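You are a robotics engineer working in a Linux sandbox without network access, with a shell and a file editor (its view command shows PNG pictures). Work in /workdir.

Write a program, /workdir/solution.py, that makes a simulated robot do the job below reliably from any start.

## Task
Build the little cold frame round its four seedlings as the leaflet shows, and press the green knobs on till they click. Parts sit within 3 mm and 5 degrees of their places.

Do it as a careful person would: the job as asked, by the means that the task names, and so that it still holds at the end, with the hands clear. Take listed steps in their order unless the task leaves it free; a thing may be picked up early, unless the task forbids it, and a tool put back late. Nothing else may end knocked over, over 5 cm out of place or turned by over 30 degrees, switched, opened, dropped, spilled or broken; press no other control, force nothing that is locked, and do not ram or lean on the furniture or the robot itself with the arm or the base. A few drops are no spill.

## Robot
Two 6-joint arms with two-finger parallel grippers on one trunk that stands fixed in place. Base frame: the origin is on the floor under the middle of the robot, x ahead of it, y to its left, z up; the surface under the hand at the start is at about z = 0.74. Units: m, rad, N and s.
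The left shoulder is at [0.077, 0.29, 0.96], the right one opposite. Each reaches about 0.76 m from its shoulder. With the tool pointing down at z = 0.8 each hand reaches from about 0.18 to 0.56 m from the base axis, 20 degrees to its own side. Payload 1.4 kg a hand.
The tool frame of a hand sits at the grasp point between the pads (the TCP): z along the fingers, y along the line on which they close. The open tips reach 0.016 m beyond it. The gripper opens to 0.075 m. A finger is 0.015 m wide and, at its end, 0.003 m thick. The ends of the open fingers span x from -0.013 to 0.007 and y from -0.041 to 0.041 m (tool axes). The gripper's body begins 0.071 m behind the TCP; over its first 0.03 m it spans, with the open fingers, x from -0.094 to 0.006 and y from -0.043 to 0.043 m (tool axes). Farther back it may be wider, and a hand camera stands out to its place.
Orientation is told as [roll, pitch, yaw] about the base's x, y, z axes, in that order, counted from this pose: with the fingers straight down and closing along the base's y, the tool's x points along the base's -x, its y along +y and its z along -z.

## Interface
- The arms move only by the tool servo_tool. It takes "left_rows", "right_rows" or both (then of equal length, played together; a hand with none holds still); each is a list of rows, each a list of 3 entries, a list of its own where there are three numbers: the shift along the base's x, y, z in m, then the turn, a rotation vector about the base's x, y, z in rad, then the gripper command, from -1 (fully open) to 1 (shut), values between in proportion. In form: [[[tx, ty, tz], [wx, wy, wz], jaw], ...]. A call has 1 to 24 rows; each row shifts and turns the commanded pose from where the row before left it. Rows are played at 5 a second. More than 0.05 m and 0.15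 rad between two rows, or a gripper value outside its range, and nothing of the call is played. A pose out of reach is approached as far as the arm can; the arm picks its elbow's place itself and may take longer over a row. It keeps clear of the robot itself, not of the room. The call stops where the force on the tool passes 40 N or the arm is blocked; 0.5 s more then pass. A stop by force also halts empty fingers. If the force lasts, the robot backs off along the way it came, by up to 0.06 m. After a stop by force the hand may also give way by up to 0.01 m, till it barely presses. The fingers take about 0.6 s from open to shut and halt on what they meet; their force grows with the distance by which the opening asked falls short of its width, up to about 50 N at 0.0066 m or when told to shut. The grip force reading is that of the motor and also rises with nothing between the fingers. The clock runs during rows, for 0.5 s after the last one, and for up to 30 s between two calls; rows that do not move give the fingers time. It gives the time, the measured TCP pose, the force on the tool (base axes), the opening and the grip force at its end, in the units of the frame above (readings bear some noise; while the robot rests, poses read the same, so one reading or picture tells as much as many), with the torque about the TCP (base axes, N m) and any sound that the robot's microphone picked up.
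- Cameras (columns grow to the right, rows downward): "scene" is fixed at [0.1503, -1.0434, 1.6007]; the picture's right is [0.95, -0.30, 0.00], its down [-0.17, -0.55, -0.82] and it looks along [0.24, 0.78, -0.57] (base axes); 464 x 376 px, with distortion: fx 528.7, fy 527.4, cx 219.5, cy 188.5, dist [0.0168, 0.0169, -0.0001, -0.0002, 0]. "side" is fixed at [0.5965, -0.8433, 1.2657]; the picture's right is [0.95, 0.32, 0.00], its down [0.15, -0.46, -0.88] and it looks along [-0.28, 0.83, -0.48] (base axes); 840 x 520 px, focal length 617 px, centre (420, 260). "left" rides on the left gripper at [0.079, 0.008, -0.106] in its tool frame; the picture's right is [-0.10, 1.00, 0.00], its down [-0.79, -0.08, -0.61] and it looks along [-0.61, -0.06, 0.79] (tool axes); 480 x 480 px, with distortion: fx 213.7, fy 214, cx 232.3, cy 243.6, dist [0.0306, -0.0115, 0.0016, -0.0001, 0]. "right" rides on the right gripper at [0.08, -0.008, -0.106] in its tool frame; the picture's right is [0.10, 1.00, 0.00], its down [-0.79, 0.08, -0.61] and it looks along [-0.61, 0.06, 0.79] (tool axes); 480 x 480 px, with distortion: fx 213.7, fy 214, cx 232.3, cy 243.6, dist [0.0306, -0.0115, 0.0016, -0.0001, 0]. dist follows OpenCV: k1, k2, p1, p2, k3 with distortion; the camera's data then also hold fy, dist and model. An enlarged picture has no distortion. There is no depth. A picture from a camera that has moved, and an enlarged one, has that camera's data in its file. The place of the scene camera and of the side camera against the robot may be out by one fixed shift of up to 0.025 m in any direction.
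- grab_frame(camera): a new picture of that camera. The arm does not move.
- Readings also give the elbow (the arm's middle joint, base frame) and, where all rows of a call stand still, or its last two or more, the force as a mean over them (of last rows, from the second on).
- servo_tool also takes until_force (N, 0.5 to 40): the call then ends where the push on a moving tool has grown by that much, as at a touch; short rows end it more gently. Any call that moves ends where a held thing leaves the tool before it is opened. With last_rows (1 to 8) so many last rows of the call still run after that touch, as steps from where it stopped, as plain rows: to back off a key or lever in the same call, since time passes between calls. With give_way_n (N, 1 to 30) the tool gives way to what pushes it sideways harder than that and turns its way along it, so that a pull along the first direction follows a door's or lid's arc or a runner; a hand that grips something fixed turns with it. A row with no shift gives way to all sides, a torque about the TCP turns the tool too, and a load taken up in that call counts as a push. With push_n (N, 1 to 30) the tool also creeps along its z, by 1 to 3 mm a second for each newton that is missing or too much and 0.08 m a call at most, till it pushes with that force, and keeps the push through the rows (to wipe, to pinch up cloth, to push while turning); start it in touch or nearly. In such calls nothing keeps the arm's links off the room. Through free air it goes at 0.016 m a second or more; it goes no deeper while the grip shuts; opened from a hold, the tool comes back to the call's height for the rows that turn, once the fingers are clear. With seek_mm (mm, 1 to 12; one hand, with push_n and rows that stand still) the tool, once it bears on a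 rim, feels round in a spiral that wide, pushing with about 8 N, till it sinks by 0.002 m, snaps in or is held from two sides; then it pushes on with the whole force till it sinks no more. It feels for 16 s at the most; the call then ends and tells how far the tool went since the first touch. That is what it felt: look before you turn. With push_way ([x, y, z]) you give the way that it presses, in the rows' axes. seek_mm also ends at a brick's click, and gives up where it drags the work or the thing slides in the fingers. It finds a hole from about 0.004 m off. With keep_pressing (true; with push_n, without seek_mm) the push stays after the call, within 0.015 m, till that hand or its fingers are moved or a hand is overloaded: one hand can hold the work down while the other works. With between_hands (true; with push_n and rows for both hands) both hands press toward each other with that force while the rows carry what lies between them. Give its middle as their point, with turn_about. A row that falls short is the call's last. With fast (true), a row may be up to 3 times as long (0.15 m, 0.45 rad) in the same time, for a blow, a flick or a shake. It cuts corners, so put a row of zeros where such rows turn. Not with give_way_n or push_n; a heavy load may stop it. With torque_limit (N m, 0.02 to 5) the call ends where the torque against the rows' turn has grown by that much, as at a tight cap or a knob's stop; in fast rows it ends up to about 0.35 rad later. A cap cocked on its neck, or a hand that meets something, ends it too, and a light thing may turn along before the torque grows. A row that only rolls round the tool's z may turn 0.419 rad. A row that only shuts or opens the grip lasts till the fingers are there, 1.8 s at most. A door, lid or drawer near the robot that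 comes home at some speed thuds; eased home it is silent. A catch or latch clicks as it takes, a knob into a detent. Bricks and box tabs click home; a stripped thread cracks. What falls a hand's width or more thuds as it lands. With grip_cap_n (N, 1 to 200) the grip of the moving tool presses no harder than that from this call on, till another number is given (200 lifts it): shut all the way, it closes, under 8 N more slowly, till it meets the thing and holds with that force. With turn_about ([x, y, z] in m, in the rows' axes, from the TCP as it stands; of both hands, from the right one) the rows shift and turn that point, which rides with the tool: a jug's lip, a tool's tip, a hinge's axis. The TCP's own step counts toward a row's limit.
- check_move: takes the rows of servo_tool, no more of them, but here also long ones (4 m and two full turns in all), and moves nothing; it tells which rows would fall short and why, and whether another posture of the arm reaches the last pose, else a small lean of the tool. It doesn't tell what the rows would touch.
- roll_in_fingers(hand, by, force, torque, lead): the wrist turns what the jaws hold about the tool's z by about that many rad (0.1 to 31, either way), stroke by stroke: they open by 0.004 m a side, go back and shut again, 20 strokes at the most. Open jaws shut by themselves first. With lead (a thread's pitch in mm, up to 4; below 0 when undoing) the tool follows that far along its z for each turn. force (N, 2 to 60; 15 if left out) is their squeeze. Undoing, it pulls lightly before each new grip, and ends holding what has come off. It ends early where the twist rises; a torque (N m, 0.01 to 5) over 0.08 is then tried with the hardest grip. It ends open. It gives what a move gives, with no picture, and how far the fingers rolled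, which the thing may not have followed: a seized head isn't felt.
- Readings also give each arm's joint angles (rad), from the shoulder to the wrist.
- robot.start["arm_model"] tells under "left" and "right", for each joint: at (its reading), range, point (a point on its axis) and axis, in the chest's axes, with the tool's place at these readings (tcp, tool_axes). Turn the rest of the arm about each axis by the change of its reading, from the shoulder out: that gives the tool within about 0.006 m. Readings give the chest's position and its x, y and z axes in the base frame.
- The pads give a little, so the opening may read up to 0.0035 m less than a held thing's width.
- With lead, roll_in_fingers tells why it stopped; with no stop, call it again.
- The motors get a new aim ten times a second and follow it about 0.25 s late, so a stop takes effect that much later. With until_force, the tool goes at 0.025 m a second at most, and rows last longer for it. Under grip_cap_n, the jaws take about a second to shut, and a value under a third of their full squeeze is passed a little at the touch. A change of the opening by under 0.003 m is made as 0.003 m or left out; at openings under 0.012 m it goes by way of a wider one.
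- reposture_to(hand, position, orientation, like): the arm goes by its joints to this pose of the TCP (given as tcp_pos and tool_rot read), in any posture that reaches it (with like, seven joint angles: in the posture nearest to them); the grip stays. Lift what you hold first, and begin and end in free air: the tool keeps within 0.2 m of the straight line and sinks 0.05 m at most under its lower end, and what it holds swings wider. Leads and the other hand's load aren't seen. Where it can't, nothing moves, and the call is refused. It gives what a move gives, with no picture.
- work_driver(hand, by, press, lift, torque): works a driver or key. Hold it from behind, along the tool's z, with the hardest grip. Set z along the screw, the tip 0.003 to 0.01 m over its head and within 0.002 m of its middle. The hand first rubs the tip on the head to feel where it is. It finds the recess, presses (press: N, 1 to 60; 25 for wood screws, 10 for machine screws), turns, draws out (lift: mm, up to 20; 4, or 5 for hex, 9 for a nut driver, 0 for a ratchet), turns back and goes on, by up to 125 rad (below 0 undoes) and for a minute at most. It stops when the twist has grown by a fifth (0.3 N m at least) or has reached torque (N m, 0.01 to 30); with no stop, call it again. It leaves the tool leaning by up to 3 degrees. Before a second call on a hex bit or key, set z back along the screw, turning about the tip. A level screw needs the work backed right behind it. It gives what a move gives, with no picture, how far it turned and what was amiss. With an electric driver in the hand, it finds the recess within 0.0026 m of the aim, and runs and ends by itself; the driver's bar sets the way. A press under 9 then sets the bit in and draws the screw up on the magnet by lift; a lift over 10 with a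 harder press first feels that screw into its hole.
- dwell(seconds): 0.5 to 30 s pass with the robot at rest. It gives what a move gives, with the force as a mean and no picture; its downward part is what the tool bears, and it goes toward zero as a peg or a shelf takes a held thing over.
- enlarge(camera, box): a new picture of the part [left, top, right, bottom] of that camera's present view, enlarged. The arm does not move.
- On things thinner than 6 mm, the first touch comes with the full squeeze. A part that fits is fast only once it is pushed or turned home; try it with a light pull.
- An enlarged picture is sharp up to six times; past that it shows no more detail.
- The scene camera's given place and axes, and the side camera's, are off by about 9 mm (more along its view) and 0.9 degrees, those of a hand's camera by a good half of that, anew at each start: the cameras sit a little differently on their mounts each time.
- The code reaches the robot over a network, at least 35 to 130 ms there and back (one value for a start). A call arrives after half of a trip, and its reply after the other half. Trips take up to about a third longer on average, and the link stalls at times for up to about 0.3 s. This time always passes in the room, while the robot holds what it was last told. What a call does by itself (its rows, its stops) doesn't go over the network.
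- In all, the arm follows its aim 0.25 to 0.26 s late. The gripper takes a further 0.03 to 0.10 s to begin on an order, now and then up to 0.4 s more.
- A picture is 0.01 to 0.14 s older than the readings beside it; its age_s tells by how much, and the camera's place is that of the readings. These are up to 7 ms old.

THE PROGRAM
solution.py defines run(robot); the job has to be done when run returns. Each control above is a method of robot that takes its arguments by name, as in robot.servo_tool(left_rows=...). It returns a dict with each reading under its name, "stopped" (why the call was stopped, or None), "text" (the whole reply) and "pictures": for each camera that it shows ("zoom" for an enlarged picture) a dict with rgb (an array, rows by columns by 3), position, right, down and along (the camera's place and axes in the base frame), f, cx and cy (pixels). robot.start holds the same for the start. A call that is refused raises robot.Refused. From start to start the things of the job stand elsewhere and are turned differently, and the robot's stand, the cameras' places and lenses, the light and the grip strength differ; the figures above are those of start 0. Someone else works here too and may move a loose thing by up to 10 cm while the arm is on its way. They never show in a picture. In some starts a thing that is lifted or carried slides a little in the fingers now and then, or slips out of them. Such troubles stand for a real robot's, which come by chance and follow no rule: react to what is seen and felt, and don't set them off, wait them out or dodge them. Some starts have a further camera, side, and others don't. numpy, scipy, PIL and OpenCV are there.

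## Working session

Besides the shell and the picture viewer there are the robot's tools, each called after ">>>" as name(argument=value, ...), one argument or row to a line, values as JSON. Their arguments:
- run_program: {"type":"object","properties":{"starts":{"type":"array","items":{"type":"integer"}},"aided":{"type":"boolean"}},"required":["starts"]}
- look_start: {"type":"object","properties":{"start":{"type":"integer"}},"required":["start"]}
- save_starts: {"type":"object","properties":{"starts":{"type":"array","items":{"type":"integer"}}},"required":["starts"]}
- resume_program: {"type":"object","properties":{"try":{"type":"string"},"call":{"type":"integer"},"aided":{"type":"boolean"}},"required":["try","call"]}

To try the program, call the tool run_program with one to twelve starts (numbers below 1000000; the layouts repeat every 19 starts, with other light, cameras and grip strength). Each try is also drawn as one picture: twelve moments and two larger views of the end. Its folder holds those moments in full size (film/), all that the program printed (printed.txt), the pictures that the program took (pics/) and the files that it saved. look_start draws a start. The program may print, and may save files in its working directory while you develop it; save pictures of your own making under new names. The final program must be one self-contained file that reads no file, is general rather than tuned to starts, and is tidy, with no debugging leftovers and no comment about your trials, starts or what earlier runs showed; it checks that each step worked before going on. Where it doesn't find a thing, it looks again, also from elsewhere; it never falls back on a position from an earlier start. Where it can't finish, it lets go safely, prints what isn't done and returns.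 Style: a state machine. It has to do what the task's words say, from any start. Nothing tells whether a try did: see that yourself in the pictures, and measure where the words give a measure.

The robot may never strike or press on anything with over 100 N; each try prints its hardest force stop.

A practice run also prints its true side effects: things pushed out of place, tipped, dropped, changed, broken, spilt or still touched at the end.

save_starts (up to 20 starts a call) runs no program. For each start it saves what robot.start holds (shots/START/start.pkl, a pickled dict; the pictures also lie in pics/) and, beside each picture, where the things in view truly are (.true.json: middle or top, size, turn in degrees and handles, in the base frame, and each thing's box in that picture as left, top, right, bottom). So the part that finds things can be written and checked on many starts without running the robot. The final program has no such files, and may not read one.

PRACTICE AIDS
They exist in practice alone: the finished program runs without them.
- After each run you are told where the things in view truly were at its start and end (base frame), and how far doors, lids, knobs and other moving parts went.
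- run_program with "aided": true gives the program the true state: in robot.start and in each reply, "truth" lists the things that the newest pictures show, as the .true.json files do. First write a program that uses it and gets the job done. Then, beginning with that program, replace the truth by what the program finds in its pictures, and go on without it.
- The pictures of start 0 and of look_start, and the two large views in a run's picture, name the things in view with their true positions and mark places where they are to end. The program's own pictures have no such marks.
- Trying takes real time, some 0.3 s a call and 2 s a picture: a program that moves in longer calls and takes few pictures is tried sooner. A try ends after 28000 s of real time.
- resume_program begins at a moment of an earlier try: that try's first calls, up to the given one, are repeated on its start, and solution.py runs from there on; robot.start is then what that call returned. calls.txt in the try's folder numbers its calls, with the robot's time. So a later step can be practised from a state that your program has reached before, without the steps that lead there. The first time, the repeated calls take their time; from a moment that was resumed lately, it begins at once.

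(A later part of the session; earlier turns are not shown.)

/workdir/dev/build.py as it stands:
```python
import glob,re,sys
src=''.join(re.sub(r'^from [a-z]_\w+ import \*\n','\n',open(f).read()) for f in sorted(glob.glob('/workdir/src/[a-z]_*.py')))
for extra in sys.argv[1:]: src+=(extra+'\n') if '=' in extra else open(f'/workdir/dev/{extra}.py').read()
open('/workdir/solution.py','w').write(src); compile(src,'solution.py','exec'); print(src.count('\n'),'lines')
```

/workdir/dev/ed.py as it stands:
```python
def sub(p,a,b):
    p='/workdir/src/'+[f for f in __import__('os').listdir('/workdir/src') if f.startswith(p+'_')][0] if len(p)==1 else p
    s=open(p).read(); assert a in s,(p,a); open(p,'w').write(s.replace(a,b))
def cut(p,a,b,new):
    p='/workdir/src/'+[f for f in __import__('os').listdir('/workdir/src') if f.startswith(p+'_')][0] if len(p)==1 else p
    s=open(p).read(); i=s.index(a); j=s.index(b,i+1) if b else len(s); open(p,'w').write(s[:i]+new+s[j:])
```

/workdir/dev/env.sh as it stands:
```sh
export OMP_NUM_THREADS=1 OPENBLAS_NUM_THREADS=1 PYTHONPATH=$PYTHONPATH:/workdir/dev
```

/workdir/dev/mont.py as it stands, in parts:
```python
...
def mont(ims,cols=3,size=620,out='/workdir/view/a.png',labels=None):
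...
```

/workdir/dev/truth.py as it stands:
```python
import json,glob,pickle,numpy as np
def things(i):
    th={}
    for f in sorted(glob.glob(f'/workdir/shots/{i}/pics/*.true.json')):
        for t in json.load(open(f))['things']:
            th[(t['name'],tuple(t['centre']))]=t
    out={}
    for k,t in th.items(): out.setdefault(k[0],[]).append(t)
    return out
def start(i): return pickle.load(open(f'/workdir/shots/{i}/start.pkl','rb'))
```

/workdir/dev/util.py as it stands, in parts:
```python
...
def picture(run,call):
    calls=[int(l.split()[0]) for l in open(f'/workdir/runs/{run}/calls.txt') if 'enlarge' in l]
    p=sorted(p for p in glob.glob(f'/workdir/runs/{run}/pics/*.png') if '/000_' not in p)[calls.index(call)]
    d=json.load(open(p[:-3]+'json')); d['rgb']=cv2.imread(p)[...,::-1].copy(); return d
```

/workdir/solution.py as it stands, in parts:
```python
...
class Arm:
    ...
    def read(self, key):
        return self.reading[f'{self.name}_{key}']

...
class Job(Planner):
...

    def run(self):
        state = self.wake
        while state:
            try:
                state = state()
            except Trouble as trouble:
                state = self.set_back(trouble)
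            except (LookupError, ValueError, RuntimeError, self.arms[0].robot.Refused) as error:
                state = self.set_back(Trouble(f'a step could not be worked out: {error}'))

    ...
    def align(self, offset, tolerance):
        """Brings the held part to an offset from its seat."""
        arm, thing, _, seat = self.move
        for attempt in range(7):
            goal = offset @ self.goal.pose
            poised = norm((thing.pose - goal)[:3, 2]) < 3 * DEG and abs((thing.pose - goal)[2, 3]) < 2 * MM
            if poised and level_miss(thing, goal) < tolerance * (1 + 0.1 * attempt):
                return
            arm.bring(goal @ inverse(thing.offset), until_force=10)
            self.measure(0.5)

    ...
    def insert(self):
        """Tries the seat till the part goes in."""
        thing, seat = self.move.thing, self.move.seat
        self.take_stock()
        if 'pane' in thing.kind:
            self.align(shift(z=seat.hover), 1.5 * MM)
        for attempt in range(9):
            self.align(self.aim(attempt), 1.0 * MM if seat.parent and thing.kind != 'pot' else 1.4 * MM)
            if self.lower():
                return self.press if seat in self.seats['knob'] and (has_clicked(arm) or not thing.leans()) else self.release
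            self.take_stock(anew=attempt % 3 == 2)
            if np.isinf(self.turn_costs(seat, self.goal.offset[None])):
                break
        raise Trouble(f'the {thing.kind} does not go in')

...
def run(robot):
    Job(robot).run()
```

```bash
cd /workdir/dev; . ./env.sh; cat > lint.py <<'EOF'
import ast,builtins,dis,sys,types,re
src=open('/workdir/solution.py').read(); code=compile(src,'solution.py','exec'); G={}; exec(code,G)
bad=0; used=set()
def walk(c):
    global bad
    for i in dis.get_instructions(c):
        if i.opname in('LOAD_GLOBAL','LOAD_NAME'): used.add(i.argval)
        if i.opname=='LOAD_GLOBAL' and i.argval not in G and not hasattr(builtins,i.argval): print('UNDEFINED',i.argval,'in',c.co_name); bad=1
    for k in c.co_consts:
        if isinstance(k,types.CodeType): walk(k)
walk(code)
tree=ast.parse(src)
stored={n.attr for n in ast.walk(tree) if isinstance(n,ast.Attribute) and isinstance(n.ctx,ast.Store)}|{n.name for n in ast.walk(tree) if isinstance(n,ast.FunctionDef)}
loaded={n.attr for n in ast.walk(tree) if isinstance(n,ast.Attribute) and isinstance(n.ctx,ast.Load)}
for n in ast.walk(tree):
    if isinstance(n,ast.Attribute) and isinstance(n.value,ast.Name) and n.value.id in('self','arm','thing','seat','handling','view') and n.attr not in stored and n.attr!='__dict__': print('ATTR',n.attr,n.lineno); bad=1
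if 'development harness' not in src:
    print('unused globals',[k for k in G if k not in used and not k.startswith('__') and k!='run'],'unused attrs',[k for k in stored if k not in loaded and k not in used and not k.startswith('__')])
    for f in ast.walk(tree):
        if isinstance(f,ast.FunctionDef):
            s={n.id for n in ast.walk(f) if isinstance(n,ast.Name) and isinstance(n.ctx,ast.Store)}|{a.arg for a in f.args.args}; l={n.id for n in ast.walk(f) if isinstance(n,ast.Name) and isinstance(n.ctx,ast.Load)}
            if s-l-{'_','self'}: print('unused locals',f.name,s-l-{'_','self'})
print('lint','FAILED' if bad else 'ok')
EOF
echo "import os; os.system(sys.executable+' /workdir/dev/lint.py')" >> build.py; python lint.py; cat > e1.py <<'EOF'
from ed import *
sub('g','''        """Tries the seat till the part goes in."""
        thing, seat = self.move.thing, self.move.seat
''','''        """Tries the seat till the part goes in."""
        arm, thing, _, seat = self.move
''')
sub('g',"            except (LookupError, ValueError, RuntimeError, self.arms[0].robot.Refused) as error:","            except Exception as error:")
sub('g',"""    def run(self):
        state""",'''    def run(self):
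        """Any fault in a state counts as a setback, so that the job never ends with a part in a hand."""
        state''')
EOF
python e1.py; python build.py; for d in ../runs/069_*; do rm -rf $d/pics $d/film; done; md5sum ../solution.py
```

```text
UNDEFINED arm in insert
ATTR SIZE 540
ATTR SIZE 526
unused globals [] unused attrs ['unpack', 'passable', 'on_sheet', 'misfits', 'legs', 'tool', 'tilt', 'sink', 'effort']
unused locals align {'seat'}
lint FAILED
ATTR SIZE 540
ATTR SIZE 526
unused globals [] unused attrs ['sink', 'tilt', 'tool', 'effort', 'unpack', 'legs', 'passable', 'on_sheet', 'misfits']
unused locals align {'seat'}
lint FAILED
2397 lines
1187ff62d5550f41a7fc5dcd99943d84  ../solution.py
```

>>> run_program(
  starts=[194,195],
)

```text
start 194: the program ran to its end; ended at 1069 s after 901 calls; force stops 0; side effects: none; picture: runs/070_start194/film.png
truly, at the start (base frame, m): frame base middle [0.495, -0.064, 0.751], turned 170.0 degrees; potted seedling middle [0.29, -0.175, 0.776], turned 77.0 degrees; potted seedling middle [0.412, -0.44, 0.776], turned 84.0 degrees; potted seedling middle [0.589, -0.512, 0.776], turned 102.0 degrees; potted seedling middle [0.471, -0.286, 0.776], turned -92.0 degrees; corner post middle [0.54, -0.211, 0.814], turned 180.0 degrees; corner post middle [0.54, -0.267, 0.814], turned 90.0 degrees; corner post middle [0.54, -0.323, 0.814], turned 180.0 degrees; corner post middle [0.54, -0.379, 0.814], turned 90.0 degrees; short pane middle [0.492, 0.261, 0.791], turned -87.0 degrees; short pane middle [0.532, 0.263, 0.791], turned -87.0 degrees; long pane middle [0.572, 0.265, 0.791], turned -87.0 degrees; long pane middle [0.612, 0.267, 0.791], turned -87.0 degrees; top frame middle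 [0.374, 0.246, 0.748], turned -89.0 degrees; frame lid middle [0.363, -0.278, 0.755], turned -64.0 degrees; frame lid middle [0.315, -0.446, 0.755], turned -8.0 degrees
truly, at the end (base frame, m): frame base middle [0.464, -0.048, 0.751], turned 170.0 degrees; potted seedling middle [0.501, -0.085, 0.788], turned -8.0 degrees; potted seedling middle [0.512, -0.025, 0.788], turned 73.0 degrees; potted seedling middle [0.416, -0.069, 0.788], turned 168.0 degrees; potted seedling middle [0.429, -0.012, 0.788], turned -57.0 degrees; corner post middle [0.569, 0.0, 0.814], turned 170.0 degrees; corner post middle [0.359, -0.095, 0.814], turned -10.0 degrees; corner post middle [0.382, 0.033, 0.814], turned -101.0 degrees; corner post middle [0.547, -0.129, 0.814], turned 79.0 degrees; short pane middle [0.558, -0.064, 0.807], turned -100.0 degrees; short pane middle [0.371, -0.03, 0.807], turned -100.0 degrees; long pane middle [0.453, -0.112, 0.807], turned -10.0 degrees; long pane middle [0.476, 0.016, 0.807], turned -10.0 degrees; top frame middle [0.464, -0.048, 0.862], turned 170.0 degrees; frame lid middle [0.42, -0.04, 0.88], turned -11.0 degrees; frame lid middle [0.508, -0.055, 0.88], turned -10.0 degrees
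Done: all parts are in their places, and each knob has clicked.

start 195: the program ran to its end; ended at 1186 s after 969 calls; force stops 0; side effects: none; picture: runs/070_start195/film.png
truly, at the start (base frame, m): frame base middle [0.44, -0.03, 0.751], turned -90.0 degrees; potted seedling middle [0.284, -0.124, 0.776], turned -68.0 degrees; potted seedling middle [0.322, -0.463, 0.776], turned 125.0 degrees; potted seedling middle [0.575, -0.082, 0.776], turned -176.0 degrees; potted seedling middle [0.563, -0.484, 0.776], turned 11.0 degrees; corner post middle [0.549, -0.187, 0.814], turned 177.0 degrees; corner post middle [0.546, -0.243, 0.814], turned 87.0 degrees; corner post middle [0.543, -0.299, 0.814], turned 177.0 degrees; corner post middle [0.54, -0.355, 0.814], turned 87.0 degrees; short pane middle [0.491, 0.2, 0.791], turned -54.0 degrees; short pane middle [0.523, 0.223, 0.791], turned -54.0 degrees; long pane middle [0.555, 0.247, 0.791], turned -54.0 degrees; long pane middle [0.588, 0.27, 0.791], turned -54.0 degrees; top frame middle [0.325, 0.225, 0.748], turned -90.0 degrees; frame lid middle [0.314, -0.225, 0.755], turned -119.0 degrees; frame lid middle [0.441, -0.247, 0.755], turned 173.0 degrees
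truly, at the end (base frame, m): frame base middle [0.44, -0.03, 0.751], turned -90.0 degrees; potted seedling middle [0.41, 0.012, 0.788], turned -128.0 degrees; potted seedling middle [0.47, 0.012, 0.788], turned 96.0 degrees; potted seedling middle [0.411, -0.071, 0.788], turned -176.0 degrees; potted seedling middle [0.47, -0.073, 0.788], turned 57.0 degrees; corner post middle [0.375, 0.065, 0.814], turned -90.0 degrees; corner post middle [0.375, -0.125, 0.814], turned -1.0 degrees; corner post middle [0.505, 0.065, 0.814], turned -180.0 degrees; corner post middle [0.505, -0.125, 0.814], turned 90.0 degrees; short pane middle [0.441, -0.125, 0.807], turned 0.0 degrees; short pane middle [0.441, 0.065, 0.807], turned 0.0 degrees; long pane middle [0.505, -0.03, 0.807], turned -90.0 degrees; long pane middle [0.375, -0.031, 0.807], turned -90.0 degrees; top frame middle [0.44, -0.03, 0.862], turned -90.0 degrees; frame lid middle [0.439, 0.015, 0.88], turned -90.0 degrees; frame lid middle [0.44, -0.075, 0.88], turned -90.0 degrees
Setback: the knob does not go in.
Done: all parts are in their places, and each knob has clicked.
```

```bash
cd /workdir/dev; . ./env.sh; cp ../solution.py /tmp/before.py; cat > e1.py <<'EOF'
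from ed import *
sub('g','''        """Brings the held part to an offset from its seat."""
        arm, thing, _, seat = self.move
''','''        """Brings the held part to an offset from its seat."""
        arm, thing = self.move[:2]
''')
sub('/workdir/dev/lint.py',"n.attr!='__dict__'","n.attr not in('__dict__','SIZE')")
EOF
python e1.py; python build.py; diff /tmp/before.py ../solution.py; for d in ../runs/070_*; do rm -rf $d/pics; done; rm -rf ../src_069; cp -r ../src ../src_071; md5sum ../solution.py
```

```text
unused globals [] unused attrs ['passable', 'legs', 'misfits', 'unpack', 'sink', 'tool', 'on_sheet', 'tilt', 'effort']
lint ok
2397 lines
2175c2175
<         arm, thing, _, seat = self.move
---
>         arm, thing = self.move[:2]
2f8903222bbd078ac5dd15c9c3ada989  ../solution.py
```

>>> run_program(
  starts=[196,197,198,199,200,201,202,203,204,205,206,207],
)

```text
start 196: the program ran to its end; ended at 964 s after 764 calls; force stops 0; side effects: none; picture: runs/071_start196/film.png
truly, at the start (base frame, m): frame base middle [0.388, -0.001, 0.751], turned 0.0 degrees; potted seedling middle [0.213, -0.123, 0.776], turned -90.0 degrees; potted seedling middle [0.268, -0.198, 0.776], turned -28.0 degrees; potted seedling middle [0.337, -0.159, 0.776], turned 89.0 degrees; potted seedling middle [0.377, -0.404, 0.776], turned -131.0 degrees; corner post middle [0.502, -0.158, 0.814], turned -167.0 degrees; corner post middle [0.514, -0.213, 0.814], turned 103.0 degrees; corner post middle [0.527, -0.267, 0.814], turned -167.0 degrees; corner post middle [0.539, -0.322, 0.814], turned 103.0 degrees; short pane middle [0.436, 0.29, 0.791], turned -101.0 degrees; short pane middle [0.476, 0.283, 0.791], turned -101.0 degrees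; long pane middle [0.515, 0.275, 0.791], turned -101.0 degrees; long pane middle [0.554, 0.268, 0.791], turned -101.0 degrees; top frame middle [0.275, 0.28, 0.748], turned -90.0 degrees; frame lid middle [0.226, -0.394, 0.755], turned -163.0 degrees; frame lid middle [0.386, -0.261, 0.755], turned -67.0 degrees
truly, at the end (base frame, m): frame base middle [0.388, -0.001, 0.751], turned 0.0 degrees; potted seedling middle [0.431, 0.029, 0.788], turned 120.0 degrees; potted seedling middle [0.431, -0.03, 0.788], turned -59.0 degrees; potted seedling middle [0.346, 0.028, 0.788], turned 60.0 degrees; potted seedling middle [0.346, -0.031, 0.788], turned -86.0 degrees; corner post middle [0.293, 0.064, 0.814], turned -90.0 degrees; corner post middle [0.483, 0.064, 0.814], turned 180.0 degrees; corner post middle [0.293, -0.066, 0.814], turned 0.0 degrees; corner post middle [0.483, -0.066, 0.814], turned 90.0 degrees; short pane middle [0.483, 0.0, 0.807], turned 90.0 degrees; short pane middle [0.293, 0.0, 0.807], turned 90.0 degrees; long pane middle [0.388, -0.065, 0.807], turned 180.0 degrees; long pane middle [0.388, 0.064, 0.807], turned 180.0 degrees; top frame middle [0.387, -0.001, 0.862], turned -180.0 degrees; frame lid middle [0.433, 0.0, 0.88], turned 0.0 degrees; frame lid middle [0.343, 0.0, 0.88], turned 1.0 degrees
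Done: all parts are in their places, and each knob has clicked.

start 197: the program ran to its end; ended at 885 s after 752 calls; force stops 0; side effects: none; picture: runs/071_start197/film.png
truly, at the start (base frame, m): frame base middle [0.357, 0.051, 0.751], turned -84.0 degrees; potted seedling middle [0.224, -0.137, 0.776], turned 93.0 degrees; potted seedling middle [0.662, -0.294, 0.776], turned -33.0 degrees; potted seedling middle [0.393, -0.26, 0.776], turned -38.0 degrees; potted seedling middle [0.35, -0.405, 0.776], turned 34.0 degrees; corner post middle [0.502, -0.137, 0.814], turned 177.0 degrees; corner post middle [0.499, -0.193, 0.814], turned 87.0 degrees; corner post middle [0.496, -0.249, 0.814], turned 177.0 degrees; corner post middle [0.494, -0.305, 0.814], turned 87.0 degrees; short pane middle [0.434, 0.313, 0.791], turned -95.0 degrees; short pane middle [0.474, 0.31, 0.791], turned -95.0 degrees; long pane middle [0.514, 0.306, 0.791], turned -95.0 degrees; long pane middle [0.554, 0.303, 0.791], turned -95.0 degrees; top frame middle [0.298, 0.351, 0.748], turned -96.0 degrees; frame lid middle [0.363, -0.15, 0.755], turned -53.0 degrees; frame lid middle [0.261, -0.294, 0.755], turned -109.0 degrees
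truly, at the end (base frame, m): frame base middle [0.357, 0.051, 0.751], turned -84.0 degrees; potted seedling middle [0.384, 0.095, 0.788], turned 159.0 degrees; potted seedling middle [0.323, 0.09, 0.788], turned 20.0 degrees; potted seedling middle [0.333, 0.006, 0.788], turned -92.0 degrees; potted seedling middle [0.392, 0.012, 0.788], turned 40.0 degrees; corner post middle [0.283, 0.139, 0.814], turned -84.0 degrees; corner post middle [0.303, -0.05, 0.814], turned 4.0 degrees; corner post middle [0.412, 0.152, 0.814], turned -174.0 degrees; corner post middle [0.432, -0.037, 0.814], turned 96.0 degrees; short pane middle [0.368, -0.044, 0.807], turned -174.0 degrees; short pane middle [0.348, 0.145, 0.807], turned -174.0 degrees; long pane middle [0.422, 0.058, 0.807], turned 96.0 degrees; long pane middle [0.293, 0.044, 0.807], turned 96.0 degrees; top frame middle [0.357, 0.051, 0.862], turned -84.0 degrees; frame lid middle [0.361, 0.007, 0.88], turned -84.0 degrees; frame lid middle [0.352, 0.096, 0.88], turned -84.0 degrees
Done: all parts are in their places, and each knob has clicked.

start 198: the program ran to its end; ended at 1048 s after 820 calls; force stops 0; side effects: none; picture: runs/071_start198/film.png
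truly, at the start (base frame, m): frame base middle [0.44, 0.17, 0.751], turned -90.0 degrees; potted seedling middle [0.281, -0.294, 0.776], turned 114.0 degrees; potted seedling middle [0.411, -0.307, 0.776], turned 103.0 degrees; potted seedling middle [0.58, 0.183, 0.776], turned -65.0 degrees; potted seedling middle [0.629, -0.28, 0.776], turned 132.0 degrees; corner post middle [0.525, -0.054, 0.814], turned 164.0 degrees; corner post middle [0.51, -0.108, 0.814], turned 74.0 degrees; corner post middle [0.495, -0.162, 0.814], turned 164.0 degrees; corner post middle [0.48, -0.216, 0.814], turned 74.0 degrees; short pane middle [0.475, 0.482, 0.791], turned -95.0 degrees; short pane middle [0.515, 0.479, 0.791], turned -95.0 degrees; long pane middle [0.555, 0.475, 0.791], turned -95.0 degrees; long pane middle [0.594, 0.472, 0.791], turned -95.0 degrees; top frame middle [0.348, 0.446, 0.748], turned -89.0 degrees; frame lid middle [0.31, -0.027, 0.755], turned 22.0 degrees; frame lid middle [0.327, -0.176, 0.755], turned -10.0 degrees
truly, at the end (base frame, m): frame base middle [0.44, 0.17, 0.751], turned -90.0 degrees; potted seedling middle [0.411, 0.213, 0.788], turned 99.0 degrees; potted seedling middle [0.41, 0.129, 0.788], turned -152.0 degrees; potted seedling middle [0.47, 0.213, 0.788], turned -51.0 degrees; potted seedling middle [0.47, 0.127, 0.788], turned -137.0 degrees; corner post middle [0.505, 0.075, 0.814], turned 89.0 degrees; corner post middle [0.375, 0.075, 0.814], turned 0.0 degrees; corner post middle [0.375, 0.265, 0.814], turned -90.0 degrees; corner post middle [0.505, 0.265, 0.814], turned 180.0 degrees; short pane middle [0.441, 0.075, 0.807], turned 180.0 degrees; short pane middle [0.44, 0.265, 0.807], turned 180.0 degrees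; long pane middle [0.506, 0.17, 0.807], turned 90.0 degrees; long pane middle [0.375, 0.17, 0.807], turned 90.0 degrees; top frame middle [0.44, 0.17, 0.862], turned -90.0 degrees; frame lid middle [0.441, 0.126, 0.88], turned 90.0 degrees; frame lid middle [0.44, 0.215, 0.88], turned 90.0 degrees
Done: all parts are in their places, and each knob has clicked.

start 199: the program ran to its end; ended at 1197 s after 1001 calls; force stops 0; side effects: none; picture: runs/071_start199/film.png
truly, at the start (base frame, m): frame base middle [0.459, 0.136, 0.751], turned -89.0 degrees; potted seedling middle [0.618, 0.076, 0.776], turned 178.0 degrees; potted seedling middle [0.741, -0.093, 0.776], turned -166.0 degrees; potted seedling middle [0.471, -0.355, 0.776], turned -17.0 degrees; potted seedling middle [0.441, -0.262, 0.776], turned -74.0 degrees; corner post middle [0.546, -0.071, 0.814], turned 177.0 degrees; corner post middle [0.543, -0.127, 0.814], turned 87.0 degrees; corner post middle [0.54, -0.183, 0.814], turned 177.0 degrees; corner post middle [0.537, -0.239, 0.814], turned 87.0 degrees; short pane middle [0.478, 0.379, 0.791], turned -89.0 degrees; short pane middle [0.518, 0.379, 0.791], turned -89.0 degrees; long pane middle [0.558, 0.38, 0.791], turned -89.0 degrees; long pane middle [0.598, 0.38, 0.791], turned -89.0 degrees; top frame middle [0.343, 0.401, 0.748], turned -99.0 degrees; frame lid middle [0.345, -0.07, 0.755], turned -99.0 degrees; frame lid middle [0.322, -0.183, 0.755], turned -82.0 degrees
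truly, at the end (base frame, m): frame base middle [0.459, 0.136, 0.751], turned -89.0 degrees; potted seedling middle [0.489, 0.178, 0.788], turned -136.0 degrees; potted seedling middle [0.428, 0.179, 0.788], turned -165.0 degrees; potted seedling middle [0.431, 0.095, 0.788], turned 42.0 degrees; potted seedling middle [0.492, 0.095, 0.788], turned -57.0 degrees; corner post middle [0.522, 0.232, 0.814], turned -179.0 degrees; corner post middle [0.526, 0.043, 0.814], turned 91.0 degrees; corner post middle [0.392, 0.23, 0.814], turned -89.0 degrees; corner post middle [0.396, 0.04, 0.814], turned 0.0 degrees; short pane middle [0.462, 0.041, 0.807], turned -179.0 degrees; short pane middle [0.458, 0.231, 0.807], turned -179.0 degrees; long pane middle [0.394, 0.135, 0.807], turned 91.0 degrees; long pane middle [0.524, 0.137, 0.807], turned 91.0 degrees; top frame middle [0.459, 0.136, 0.862], turned -89.0 degrees; frame lid middle [0.458, 0.182, 0.88], turned -89.0 degrees; frame lid middle [0.461, 0.092, 0.88], turned -88.0 degrees
Done: all parts are in their places, and each knob has clicked.

start 200: the program ran to its end; ended at 1295 s after 1028 calls; force stops 0; side effects: none; picture: runs/071_start200/film.png
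truly, at the start (base frame, m): frame base middle [0.456, 0.16, 0.751], turned 82.0 degrees; potted seedling middle [0.404, -0.264, 0.776], turned -26.0 degrees; potted seedling middle [0.564, -0.281, 0.776], turned 167.0 degrees; potted seedling middle [0.31, -0.348, 0.776], turned 0.0 degrees; potted seedling middle [0.305, -0.219, 0.776], turned -28.0 degrees; corner post middle [0.559, -0.009, 0.814], turned -178.0 degrees; corner post middle [0.561, -0.065, 0.814], turned 92.0 degrees; corner post middle [0.563, -0.121, 0.814], turned -178.0 degrees; corner post middle [0.564, -0.177, 0.814], turned 92.0 degrees; short pane middle [0.502, 0.417, 0.791], turned -82.0 degrees; short pane middle [0.541, 0.423, 0.791], turned -82.0 degrees; long pane middle [0.581, 0.429, 0.791], turned -82.0 degrees; long pane middle [0.621, 0.435, 0.791], turned -82.0 degrees; top frame middle [0.357, 0.461, 0.748], turned 76.0 degrees; frame lid middle [0.347, -0.035, 0.755], turned -92.0 degrees; frame lid middle [0.391, -0.128, 0.755], turned -84.0 degrees
truly, at the end (base frame, m): frame base middle [0.448, 0.152, 0.751], turned 88.0 degrees; potted seedling middle [0.476, 0.109, 0.788], turned 78.0 degrees; potted seedling middle [0.419, 0.111, 0.788], turned -151.0 degrees; potted seedling middle [0.421, 0.196, 0.788], turned -10.0 degrees; potted seedling middle [0.481, 0.193, 0.788], turned 93.0 degrees; corner post middle [0.517, 0.245, 0.814], turned 179.0 degrees; corner post middle [0.38, 0.059, 0.814], turned -3.0 degrees; corner post middle [0.387, 0.249, 0.814], turned -92.0 degrees; corner post middle [0.51, 0.055, 0.814], turned 88.0 degrees; short pane middle [0.446, 0.057, 0.807], turned 178.0 degrees; short pane middle [0.453, 0.246, 0.807], turned 178.0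 degrees; long pane middle [0.384, 0.154, 0.807], turned 88.0 degrees; long pane middle [0.514, 0.15, 0.807], turned 88.0 degrees; top frame middle [0.449, 0.152, 0.862], turned 88.0 degrees; frame lid middle [0.449, 0.107, 0.88], turned -92.0 degrees; frame lid middle [0.451, 0.196, 0.88], turned -92.0 degrees
Setback: the right arm was stopped on its way: stopped in row 9 (right hand): the held thing left the tool; the commanded pose is now the measured one.
Setback: the pot is not where it should be.
Setback: the pot is not where it should be.
Done: all parts are in their places, and each knob has clicked.

start 201: the program ran to its end; ended at 1025 s after 819 calls; force stops 0; side effects: none; picture: runs/071_start201/film.png
truly, at the start (base frame, m): frame base middle [0.402, 0.148, 0.751], turned 2.0 degrees; potted seedling middle [0.49, 0.009, 0.776], turned -110.0 degrees; potted seedling middle [0.748, -0.264, 0.776], turned -77.0 degrees; potted seedling middle [0.467, -0.395, 0.776], turned -51.0 degrees; potted seedling middle [0.282, -0.283, 0.776], turned 165.0 degrees; corner post middle [0.487, -0.09, 0.814], turned -172.0 degrees; corner post middle [0.495, -0.146, 0.814], turned 98.0 degrees; corner post middle [0.502, -0.201, 0.814], turned -172.0 degrees; corner post middle [0.51, -0.256, 0.814], turned 98.0 degrees; short pane middle [0.491, 0.4, 0.791], turned -101.0 degrees; short pane middle [0.53, 0.392, 0.791], turned -101.0 degrees; long pane middle [0.569, 0.385, 0.791], turned -101.0 degrees; long pane middle [0.609, 0.377, 0.791], turned -101.0 degrees; top frame middle [0.35, 0.399, 0.748], turned -84.0 degrees; frame lid middle [0.386, -0.276, 0.755], turned 93.0 degrees; frame lid middle [0.34, -0.122, 0.755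], turned -72.0 degrees
truly, at the end (base frame, m): frame base middle [0.402, 0.148, 0.751], turned 2.0 degrees; potted seedling middle [0.441, 0.179, 0.788], turned -124.0 degrees; potted seedling middle [0.446, 0.12, 0.788], turned 14.0 degrees; potted seedling middle [0.361, 0.117, 0.788], turned 27.0 degrees; potted seedling middle [0.36, 0.177, 0.788], turned -59.0 degrees; corner post middle [0.495, 0.215, 0.814], turned -178.0 degrees; corner post middle [0.499, 0.086, 0.814], turned 93.0 degrees; corner post middle [0.305, 0.21, 0.814], turned -88.0 degrees; corner post middle [0.309, 0.079, 0.814], turned 2.0 degrees; short pane middle [0.497, 0.151, 0.807], turned 92.0 degrees; short pane middle [0.308, 0.144, 0.807], turned 92.0 degrees; long pane middle [0.4, 0.212, 0.807], turned -178.0 degrees; long pane middle [0.404, 0.082, 0.807], turned -178.0 degrees; top frame middle [0.402, 0.147, 0.862], turned -178.0 degrees; frame lid middle [0.357, 0.145, 0.88], turned -178.0 degrees; frame lid middle [0.446, 0.149, 0.88], turned 2.0 degrees
Setback: the lid is not where it should be.
Done: all parts are in their places, and each knob has clicked.

start 202: the program ran to its end; ended at 1190 s after 946 calls; force stops 0; side effects: none; picture: runs/071_start202/film.png
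truly, at the start (base frame, m): frame base middle [0.448, 0.042, 0.751], turned -2.0 degrees; potted seedling middle [0.63, -0.011, 0.776], turned 107.0 degrees; potted seedling middle [0.452, -0.379, 0.776], turned -97.0 degrees; potted seedling middle [0.533, -0.456, 0.776], turned -111.0 degrees; potted seedling middle [0.373, -0.46, 0.776], turned -58.0 degrees; corner post middle [0.511, -0.139, 0.814], turned -150.0 degrees; corner post middle [0.54, -0.188, 0.814], turned 120.0 degrees; corner post middle [0.568, -0.236, 0.814], turned -150.0 degrees; corner post middle [0.596, -0.284, 0.814], turned 120.0 degrees; short pane middle [0.51, 0.319, 0.791], turned -93.0 degrees; short pane middle [0.55, 0.317, 0.791], turned -93.0 degrees; long pane middle [0.59, 0.315, 0.791], turned -93.0 degrees; long pane middle [0.63, 0.312, 0.791], turned -93.0 degrees; top frame middle [0.372, 0.338, 0.748], turned -89.0 degrees; frame lid middle [0.344, -0.178, 0.755], turned -73.0 degrees; frame lid middle [0.345, -0.297, 0.755], turned -83.0 degrees
truly, at the end (base frame, m): frame base middle [0.436, 0.04, 0.751], turned 6.0 degrees; potted seedling middle [0.392, 0.067, 0.788], turned 84.0 degrees; potted seedling middle [0.474, 0.076, 0.788], turned -76.0 degrees; potted seedling middle [0.398, 0.007, 0.788], turned -62.0 degrees; potted seedling middle [0.48, 0.014, 0.788], turned 7.0 degrees; corner post middle [0.523, 0.114, 0.814], turned -173.0 degrees; corner post middle [0.348, -0.034, 0.814], turned 6.0 degrees; corner post middle [0.334, 0.095, 0.814], turned -84.0 degrees; corner post middle [0.537, -0.015, 0.814], turned 95.0 degrees; short pane middle [0.531, 0.05, 0.807], turned 96.0 degrees; short pane middle [0.342, 0.03, 0.807], turned 96.0 degrees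; long pane middle [0.428, 0.104, 0.807], turned -174.0 degrees; long pane middle [0.443, -0.025, 0.807], turned -174.0 degrees; top frame middle [0.436, 0.04, 0.862], turned -174.0 degrees; frame lid middle [0.392, 0.035, 0.88], turned -174.0 degrees; frame lid middle [0.48, 0.044, 0.88], turned 6.0 degrees
Setback: the lid is not where it should be.
Setback: the lid is not where it should be.
Done: all parts are in their places, and each knob has clicked.

start 203: the program ran to its end; ended at 1747 s after 1324 calls; force stops 0; side effects: none; picture: runs/071_start203/film.png
truly, at the start (base frame, m): frame base middle [0.49, 0.07, 0.751], turned -90.0 degrees; potted seedling middle [0.643, 0.119, 0.776], turned -116.0 degrees; potted seedling middle [0.513, -0.332, 0.776], turned 133.0 degrees; potted seedling middle [0.5, -0.095, 0.776], turned 61.0 degrees; potted seedling middle [0.412, -0.395, 0.776], turned 104.0 degrees; corner post middle [0.599, -0.12, 0.814], turned -175.0 degrees; corner post middle [0.604, -0.176, 0.814], turned 95.0 degrees; corner post middle [0.609, -0.232, 0.814], turned -175.0 degrees; corner post middle [0.614, -0.288, 0.814], turned 95.0 degrees; short pane middle [0.544, 0.353, 0.791], turned -82.0 degrees; short pane middle [0.584, 0.359, 0.791], turned -82.0 degrees; long pane middle [0.623, 0.364, 0.791], turned -82.0 degrees; long pane middle [0.663, 0.37, 0.791], turned -82.0 degrees; top frame middle [0.409, 0.366, 0.748], turned -91.0 degrees; frame lid middle [0.359, -0.125, 0.755], turned -82.0 degrees; frame lid middle [0.383, -0.25, 0.755], turned -142.0 degrees
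truly, at the end (base frame, m): frame base middle [0.456, 0.064, 0.751], turned -67.0 degrees; potted seedling middle [0.468, 0.115, 0.788], turned 147.0 degrees; potted seedling middle [0.446, 0.013, 0.788], turned 156.0 degrees; potted seedling middle [0.413, 0.091, 0.788], turned 99.0 degrees; potted seedling middle [0.501, 0.036, 0.788], turned -157.0 degrees; corner post middle [0.479, 0.177, 0.814], turned -157.0 degrees; corner post middle [0.433, -0.049, 0.814], turned 23.0 degrees; corner post middle [0.36, 0.126, 0.814], turned -67.0 degrees; corner post middle [0.554, 0.001, 0.814], turned 113.0 degrees; short pane middle [0.494, -0.024, 0.807], turned 23.0 degrees; short pane middle [0.42, 0.151, 0.807], turned 22.0 degrees; long pane middle [0.517, 0.088, 0.807], turned -67.0 degrees; long pane middle [0.492, -0.227, 0.757], turned -52.0 degrees; top frame middle [0.409, 0.366, 0.748], turned -91.0 degrees; frame lid middle [0.359, -0.125, 0.755], turned -82.0 degrees; frame lid middle [0.383, -0.25, 0.755], turned -142.0 degrees
Setback: the long pane does not go in.
Setback: a long pane is not to be found.
Setback: a long pane is not to be found.
Setback: a long pane is not to be found.
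Setback: a long pane is not to be found.
Setback: a long pane is not to be found.
Setback: a long pane is not to be found.
Setback: a long pane is not to be found.
Setback: a long pane is not to be found.
Setback: a long pane is not to be found.
Setback: a long pane is not to be found.
Setback: a long pane is not to be found.
Setback: a long pane is not to be found.
Setback: a long pane is not to be found.
Setback: a long pane is not to be found.
Stopped after too many setbacks.
Not done: 1 x long pane, 1 x frame, 4 x knob, 2 x lid.

start 204: the program ran to its end; ended at 1069 s after 876 calls; force stops 0; side effects: none; picture: runs/071_start204/film.png
truly, at the start (base frame, m): frame base middle [0.446, 0.173, 0.751], turned -88.0 degrees; potted seedling middle [0.678, -0.044, 0.776], turned 73.0 degrees; potted seedling middle [0.602, 0.117, 0.776], turned 134.0 degrees; potted seedling middle [0.297, -0.264, 0.776], turned 179.0 degrees; potted seedling middle [0.466, -0.242, 0.776], turned 81.0 degrees; corner post middle [0.531, 0.007, 0.814], turned 179.0 degrees; corner post middle [0.53, -0.049, 0.814], turned 89.0 degrees; corner post middle [0.529, -0.105, 0.814], turned 179.0 degrees; corner post middle [0.529, -0.161, 0.814], turned 89.0 degrees; short pane middle [0.484, 0.454, 0.791], turned -90.0 degrees; short pane middle [0.524, 0.455, 0.791], turned -90.0 degrees; long pane middle [0.564, 0.455, 0.791], turned -90.0 degrees; long pane middle [0.604, 0.455, 0.791], turned -90.0 degrees; top frame middle [0.348, 0.449, 0.748], turned -92.0 degrees; frame lid middle [0.386, -0.017, 0.755], turned -100.0 degrees; frame lid middle [0.304, -0.141, 0.755], turned 97.0 degrees
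truly, at the end (base frame, m): frame base middle [0.446, 0.173, 0.751], turned -88.0 degrees; potted seedling middle [0.478, 0.133, 0.788], turned 105.0 degrees; potted seedling middle [0.416, 0.213, 0.788], turned -150.0 degrees; potted seedling middle [0.476, 0.217, 0.788], turned -103.0 degrees; potted seedling middle [0.419, 0.131, 0.788], turned 98.0 degrees; corner post middle [0.378, 0.266, 0.814], turned -86.0 degrees; corner post middle [0.515, 0.08, 0.814], turned 92.0 degrees; corner post middle [0.508, 0.271, 0.814], turned -179.0 degrees; corner post middle [0.385, 0.076, 0.814], turned 2.0 degrees; short pane middle [0.451, 0.078, 0.807], turned -178.0 degrees; short pane middle [0.443, 0.269, 0.807], turned -178.0 degrees; long pane middle [0.382, 0.171, 0.807], turned 92.0 degrees; long pane middle [0.511, 0.175, 0.807], turned 92.0 degrees; top frame middle [0.446, 0.173, 0.862], turned -88.0 degrees; frame lid middle [0.445, 0.217, 0.88], turned -88.0 degrees; frame lid middle [0.448, 0.128, 0.88], turned 92.0 degrees
Setback: the knob does not go in.
Done: all parts are in their places, and each knob has clicked.

start 205: the program ran to its end; ended at 1024 s after 844 calls; force stops 0; side effects: none; picture: runs/071_start205/film.png
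truly, at the start (base frame, m): frame base middle [0.434, 0.161, 0.751], turned -83.0 degrees; potted seedling middle [0.752, -0.027, 0.776], turned -171.0 degrees; potted seedling middle [0.453, -0.103, 0.776], turned -23.0 degrees; potted seedling middle [0.427, -0.193, 0.776], turned -155.0 degrees; potted seedling middle [0.391, -0.326, 0.776], turned 97.0 degrees; corner post middle [0.543, -0.02, 0.814], turned 175.0 degrees; corner post middle [0.538, -0.076, 0.814], turned 85.0 degrees; corner post middle [0.534, -0.132, 0.814], turned 175.0 degrees; corner post middle [0.529, -0.187, 0.814], turned 85.0 degrees; short pane middle [0.496, 0.446, 0.791], turned -81.0 degrees; short pane middle [0.536, 0.452, 0.791], turned -81.0 degrees; long pane middle [0.575, 0.459, 0.791], turned -81.0 degrees; long pane middle [0.615, 0.465, 0.791], turned -81.0 degrees; top frame middle [0.355, 0.484, 0.748], turned -93.0 degrees; frame lid middle [0.317, -0.03, 0.755], turned -91.0 degrees; frame lid middle [0.302, -0.171, 0.755], turned -82.0 degrees
truly, at the end (base frame, m): frame base middle [0.434, 0.161, 0.751], turned -83.0 degrees; potted seedling middle [0.397, 0.199, 0.788], turned -135.0 degrees; potted seedling middle [0.457, 0.205, 0.788], turned -62.0 degrees; potted seedling middle [0.41, 0.115, 0.788], turned -103.0 degrees; potted seedling middle [0.47, 0.122, 0.788], turned 89.0 degrees; corner post middle [0.487, 0.263, 0.814], turned -173.0 degrees; corner post middle [0.51, 0.074, 0.814], turned 97.0 degrees; corner post middle [0.358, 0.247, 0.814], turned -83.0 degrees; corner post middle [0.381, 0.058, 0.814], turned 6.0 degrees; short pane middle [0.446, 0.066, 0.807], turned -173.0 degrees; short pane middle [0.422, 0.254, 0.807], turned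 -173.0 degrees; long pane middle [0.498, 0.168, 0.807], turned 97.0 degrees; long pane middle [0.369, 0.152, 0.807], turned 97.0 degrees; top frame middle [0.434, 0.16, 0.862], turned -83.0 degrees; frame lid middle [0.428, 0.204, 0.88], turned -83.0 degrees; frame lid middle [0.44, 0.116, 0.88], turned -82.0 degrees
Done: all parts are in their places, and each knob has clicked.

start 206: the program ran to its end; ended at 1025 s after 869 calls; force stops 0; side effects: none; picture: runs/071_start206/film.png
truly, at the start (base frame, m): frame base middle [0.429, 0.036, 0.751], turned -177.0 degrees; potted seedling middle [0.402, -0.134, 0.776], turned -78.0 degrees; potted seedling middle [0.371, -0.323, 0.776], turned -18.0 degrees; potted seedling middle [0.369, -0.226, 0.776], turned 72.0 degrees; potted seedling middle [0.259, -0.411, 0.776], turned 162.0 degrees; corner post middle [0.514, -0.116, 0.814], turned 179.0 degrees; corner post middle [0.513, -0.172, 0.814], turned 89.0 degrees; corner post middle [0.512, -0.228, 0.814], turned 179.0 degrees; corner post middle [0.511, -0.284, 0.814], turned 89.0 degrees; short pane middle [0.432, 0.255, 0.791], turned -92.0 degrees; short pane middle [0.472, 0.254, 0.791], turned -92.0 degrees; long pane middle [0.511, 0.252, 0.791], turned -92.0 degrees; long pane middle [0.551, 0.251, 0.791], turned -92.0 degrees; top frame middle [0.309, 0.309, 0.748], turned -88.0 degrees; frame lid middle [0.268, -0.123, 0.755], turned 84.0 degrees; frame lid middle [0.268, -0.228, 0.755], turned -96.0 degrees
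truly, at the end (base frame, m): frame base middle [0.429, 0.036, 0.751], turned -177.0 degrees; potted seedling middle [0.388, 0.002, 0.788], turned -1.0 degrees; potted seedling middle [0.384, 0.064, 0.788], turned -30.0 degrees; potted seedling middle [0.474, 0.009, 0.788], turned 61.0 degrees; potted seedling middle [0.47, 0.069, 0.788], turned -46.0 degrees; corner post middle [0.52, 0.106, 0.814], turned -177.0 degrees; corner post middle [0.337, -0.034, 0.814], turned 4.0 degrees; corner post middle [0.33, 0.096, 0.814], turned -87.0 degrees; corner post middle [0.527, -0.024, 0.814], turned 93.0 degrees; short pane middle [0.523, 0.04, 0.807], turned -87.0 degrees; short pane middle [0.334, 0.03, 0.807], turned -87.0 degrees; long pane middle [0.432, -0.029, 0.807], turned 3.0 degrees; long pane middle [0.426, 0.1, 0.807], turned 3.0 degrees; top frame middle [0.428, 0.036, 0.862], turned -177.0 degrees; frame lid middle [0.472, 0.039, 0.88], turned 3.0 degrees; frame lid middle [0.383, 0.033, 0.88], turned 3.0 degrees
Done: all parts are in their places, and each knob has clicked.

start 207: the program ran to its end; ended at 1205 s after 1068 calls; force stops 0; side effects: none; picture: runs/071_start207/film.png
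truly, at the start (base frame, m): frame base middle [0.489, 0.064, 0.751], turned -89.0 degrees; potted seedling middle [0.554, -0.385, 0.776], turned -47.0 degrees; potted seedling middle [0.461, -0.32, 0.776], turned -139.0 degrees; potted seedling middle [0.665, 0.059, 0.776], turned -13.0 degrees; potted seedling middle [0.37, -0.325, 0.776], turned -151.0 degrees; corner post middle [0.599, -0.104, 0.814], turned -172.0 degrees; corner post middle [0.607, -0.159, 0.814], turned 98.0 degrees; corner post middle [0.614, -0.215, 0.814], turned -172.0 degrees; corner post middle [0.622, -0.27, 0.814], turned 98.0 degrees; short pane middle [0.524, 0.274, 0.791], turned -73.0 degrees; short pane middle [0.562, 0.285, 0.791], turned -73.0 degrees; long pane middle [0.601, 0.297, 0.791], turned -73.0 degrees; long pane middle [0.639, 0.308, 0.791], turned -73.0 degrees; top frame middle [0.382, 0.368, 0.748], turned -95.0 degrees; frame lid middle [0.413, -0.125, 0.755], turned -77.0 degrees; frame lid middle [0.361, -0.227, 0.755], turned -94.0 degrees
truly, at the end (base frame, m): frame base middle [0.45, 0.07, 0.751], turned -66.0 degrees; potted seedling middle [0.439, 0.019, 0.788], turned -9.0 degrees; potted seedling middle [0.405, 0.096, 0.788], turned -85.0 degrees; potted seedling middle [0.462, 0.121, 0.788], turned -34.0 degrees; potted seedling middle [0.494, 0.044, 0.788], turned -75.0 degrees; corner post middle [0.471, 0.184, 0.814], turned -155.0 degrees; corner post middle [0.429, -0.043, 0.814], turned 23.0 degrees; corner post middle [0.352, 0.131, 0.814], turned -66.0 degrees; corner post middle [0.548, 0.01, 0.814], turned 114.0 degrees; short pane middle [0.489, -0.016, 0.807], turned 24.0 degrees; short pane middle [0.412, 0.157, 0.807], turned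 23.0 degrees; long pane middle [0.391, 0.045, 0.807], turned -66.0 degrees; long pane middle [0.51, 0.097, 0.807], turned -66.0 degrees; top frame middle [0.45, 0.071, 0.862], turned -66.0 degrees; frame lid middle [0.469, 0.031, 0.88], turned -66.0 degrees; frame lid middle [0.432, 0.112, 0.88], turned -66.0 degrees
Setback: the right arm was stopped on its way: stopped in row 5 (right hand): the held thing left the tool; the commanded pose is now the measured one.
Done: all parts are in their places, and each knob has clicked.
```

```bash
cd /workdir; for d in runs/071_*; do case $d in *203|*202|*204|*201) ;; *) rm -rf $d/pics;; esac; done; ls runs/071_start203/pics | wc -l; awk '{printf "%s%s ", ($4=="enlarge"?"E":"s"), ($4=="enlarge"?$1:"")}' runs/071_start203/calls.txt | fold -w 200 | sed -n 8,16p; cat dev/mont.py
```

```text
1158
4 s s s E458 E459 s s s s E464 E465 s s s E469 E470 s E472 E473 s s s s E478 E479 s E481 E482 s s s s E487 E488 s E490 E491 s E493 E494 s s s E498 E499 s s s E503 E504 s E506 E507 s E509 E510 s s s s 
E515 E516 s s s s E521 E522 s s E525 E526 s s s s E531 E532 s s s s E537 E538 s E540 E541 s s E544 E545 s s s s E550 E551 s s E554 E555 s E557 E558 s E560 E561 s s E564 E565 s E567 s s E570 s s E573 s
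 s E576 E577 s s E580 E581 s s E584 E585 s E587 E588 s E590 E591 s s E594 E595 s E597 s s s s E602 s s s E606 s s E609 s s s E613 E614 s s s s E619 E620 s s s s E625 E626 s s E629 E630 s s s s E635 E6
36 s s E639 E640 s E642 E643 s E645 E646 s s E649 E650 s E652 s s s s E657 s s s s E662 s s E665 s s E668 E669 s s s s E674 E675 s s s s E680 E681 s s E684 E685 s s s E689 E690 s s E693 E694 s E696 s 
s s s E701 s E703 s s s s s E709 s E711 s s s E715 s s s s E720 s s s s E725 s s E728 s s s E732 E733 s E735 E736 s s s E740 E741 s s s s E746 E747 s s s s E752 E753 s s s s E758 E759 s s s s E764 E76
5 s E767 E768 s E770 E771 s s s E775 E776 s E778 E779 s E781 E782 s s s s s s s s s E792 s E794 s E796 s s E799 s E801 s s E804 s E806 s E808 s E810 s E812 s s E815 E816 E817 E818 s E820 s s E823 s E8
25 s E827 s E829 s s E832 s E834 s s E837 s E839 s E841 s E843 s E845 s E847 s s E850 E851 E852 E853 s E855 s s E858 s E860 s E862 s E864 s s E867 s E869 s E871 s s E874 s E876 s E878 s E880 s E882 s 
E884 s E886 s s E889 E890 E891 E892 s E894 s s E897 s E899 s E901 s E903 s s E906 s E908 s E910 s s E913 s E915 s E917 s E919 s E921 s E923 s E925 s s E928 E929 E930 E931 s E933 s s E936 s E938 s E940
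 s E942 s s E945 s E947 s E949 s s E952 s E954 s E956 s E958 s E960 s E962 s E964 s s E967 E968 E969 E970 s E972 s s E975 s E977 s E979 s E981 s s E984 s E986 s E988 s s E991 s E993 s E995 s E997 s E9
import sys,pickle,cv2,numpy as np,glob
def mont(ims,cols=3,size=620,out='/workdir/view/a.png',labels=None):
    cells=[]
    for k,im in enumerate(ims):
        s=size/max(im.shape[:2]); r=cv2.resize(im,None,fx=s,fy=s,interpolation=cv2.INTER_CUBIC if s>1 else cv2.INTER_AREA)
        c=np.zeros((size,size,3),np.uint8); c[:r.shape[0],:r.shape[1]]=r[:size,:size]
        if labels: cv2.putText(c,str(labels[k]),(4,16),0,0.55,(255,0,255),2)
        cells.append(c)
    while len(cells)%cols: cells.append(cells[0]*0)
    cv2.imwrite(out,np.vstack([np.hstack(cells[i:i+cols]) for i in range(0,len(cells),cols)])[:,:,::-1])
def load(run): return pickle.load(open(glob.glob(f'/workdir/runs/{run}*')[0]+'/log.pkl','rb'))
if __name__=='__main__':
    L=load(sys.argv[1]); idx=eval(sys.argv[2]) if len(sys.argv)>2 else range(len(L))
    mont([L[i]['pic']['rgb'] for i in idx],int(sys.argv[3]) if len(sys.argv)>3 else 3,int(sys.argv[4]) if len(sys.argv)>4 else 620,sys.argv[5] if len(sys.argv)>5 else '/workdir/view/a.png',labels=[f"{i} {L[i]['tag']}" for i in idx])
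```

View /workdir/runs/071_start203/film.png

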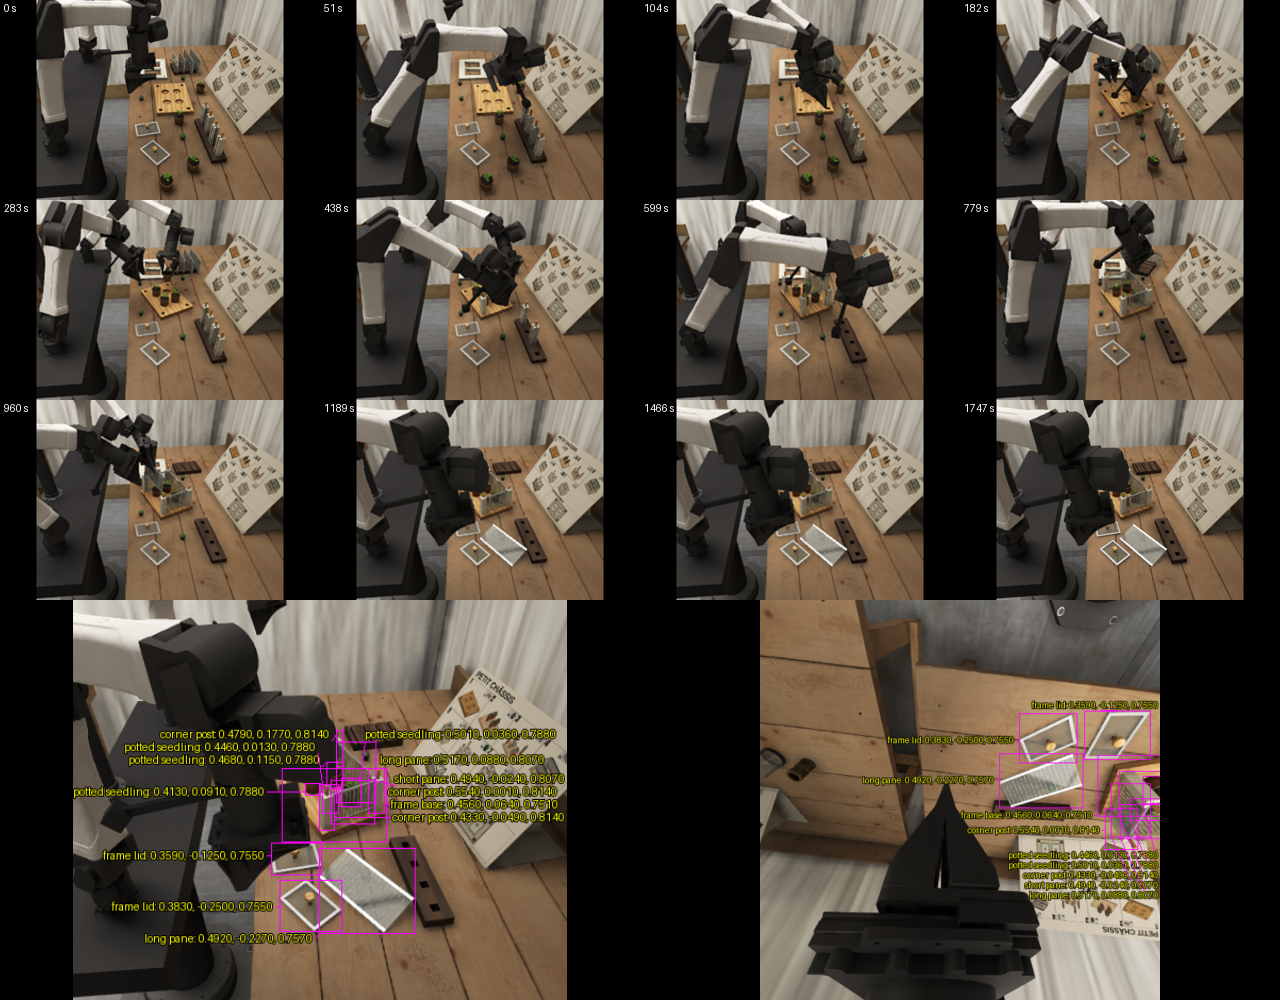

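```bash
cd /workdir/dev; . ./env.sh; cat > pv.py <<'EOF'
from util import *
run=sys.argv[1]; cs=[int(c) for c in sys.argv[2:]]
mont([picture(run,c)['rgb'] for c in cs],4,480,labels=cs)
EOF
python pv.py 071_start203 725 728 732 733 764 765 767 768 770 771 775 776 778 779 781 782; sed -n 720,795p ../runs/071_start203/calls.txt | awk '{printf "%s:%s%s ",$1,$2,($4=="enlarge"?"E":"")}'
```

```text
720:860.5E 721:861.4 722:862.3 723:863.2 724:864.0 725:864.1E 726:865.2 727:866.3 728:866.5E 729:870.1 730:875.3 731:878.3 732:878.4E 733:878.6E 734:888.6 735:888.8E 736:888.9E 737:890.1 738:890.9 739:891.8 740:891.9E 741:892.1E 742:894.5 743:895.3 744:896.2 745:897.0 746:897.2E 747:897.3E 748:906.8 749:907.6 750:908.4 751:909.3 752:909.6E 753:909.7E 754:918.4 755:919.5 756:920.3 757:921.2 758:921.4E 759:921.5E 760:930.6 761:931.6 762:932.4 763:933.3 764:933.5E 765:933.6E 766:942.8 767:942.9E 768:943.1E 769:944.7 770:944.9E 771:945.1E 772:947.2 773:948.0 774:948.9 775:949.0E 776:949.2E 777:950.8 778:951.0E 779:951.1E 780:952.2 781:952.3E 782:952.5E 783:960.5 784:961.3 785:963.7 786:968.6 787:971.0 788:972.0 789:973.2 790:978.0 791:979.9 792:980.0E 793:983.1 794:983.2E 795:984.5 
```

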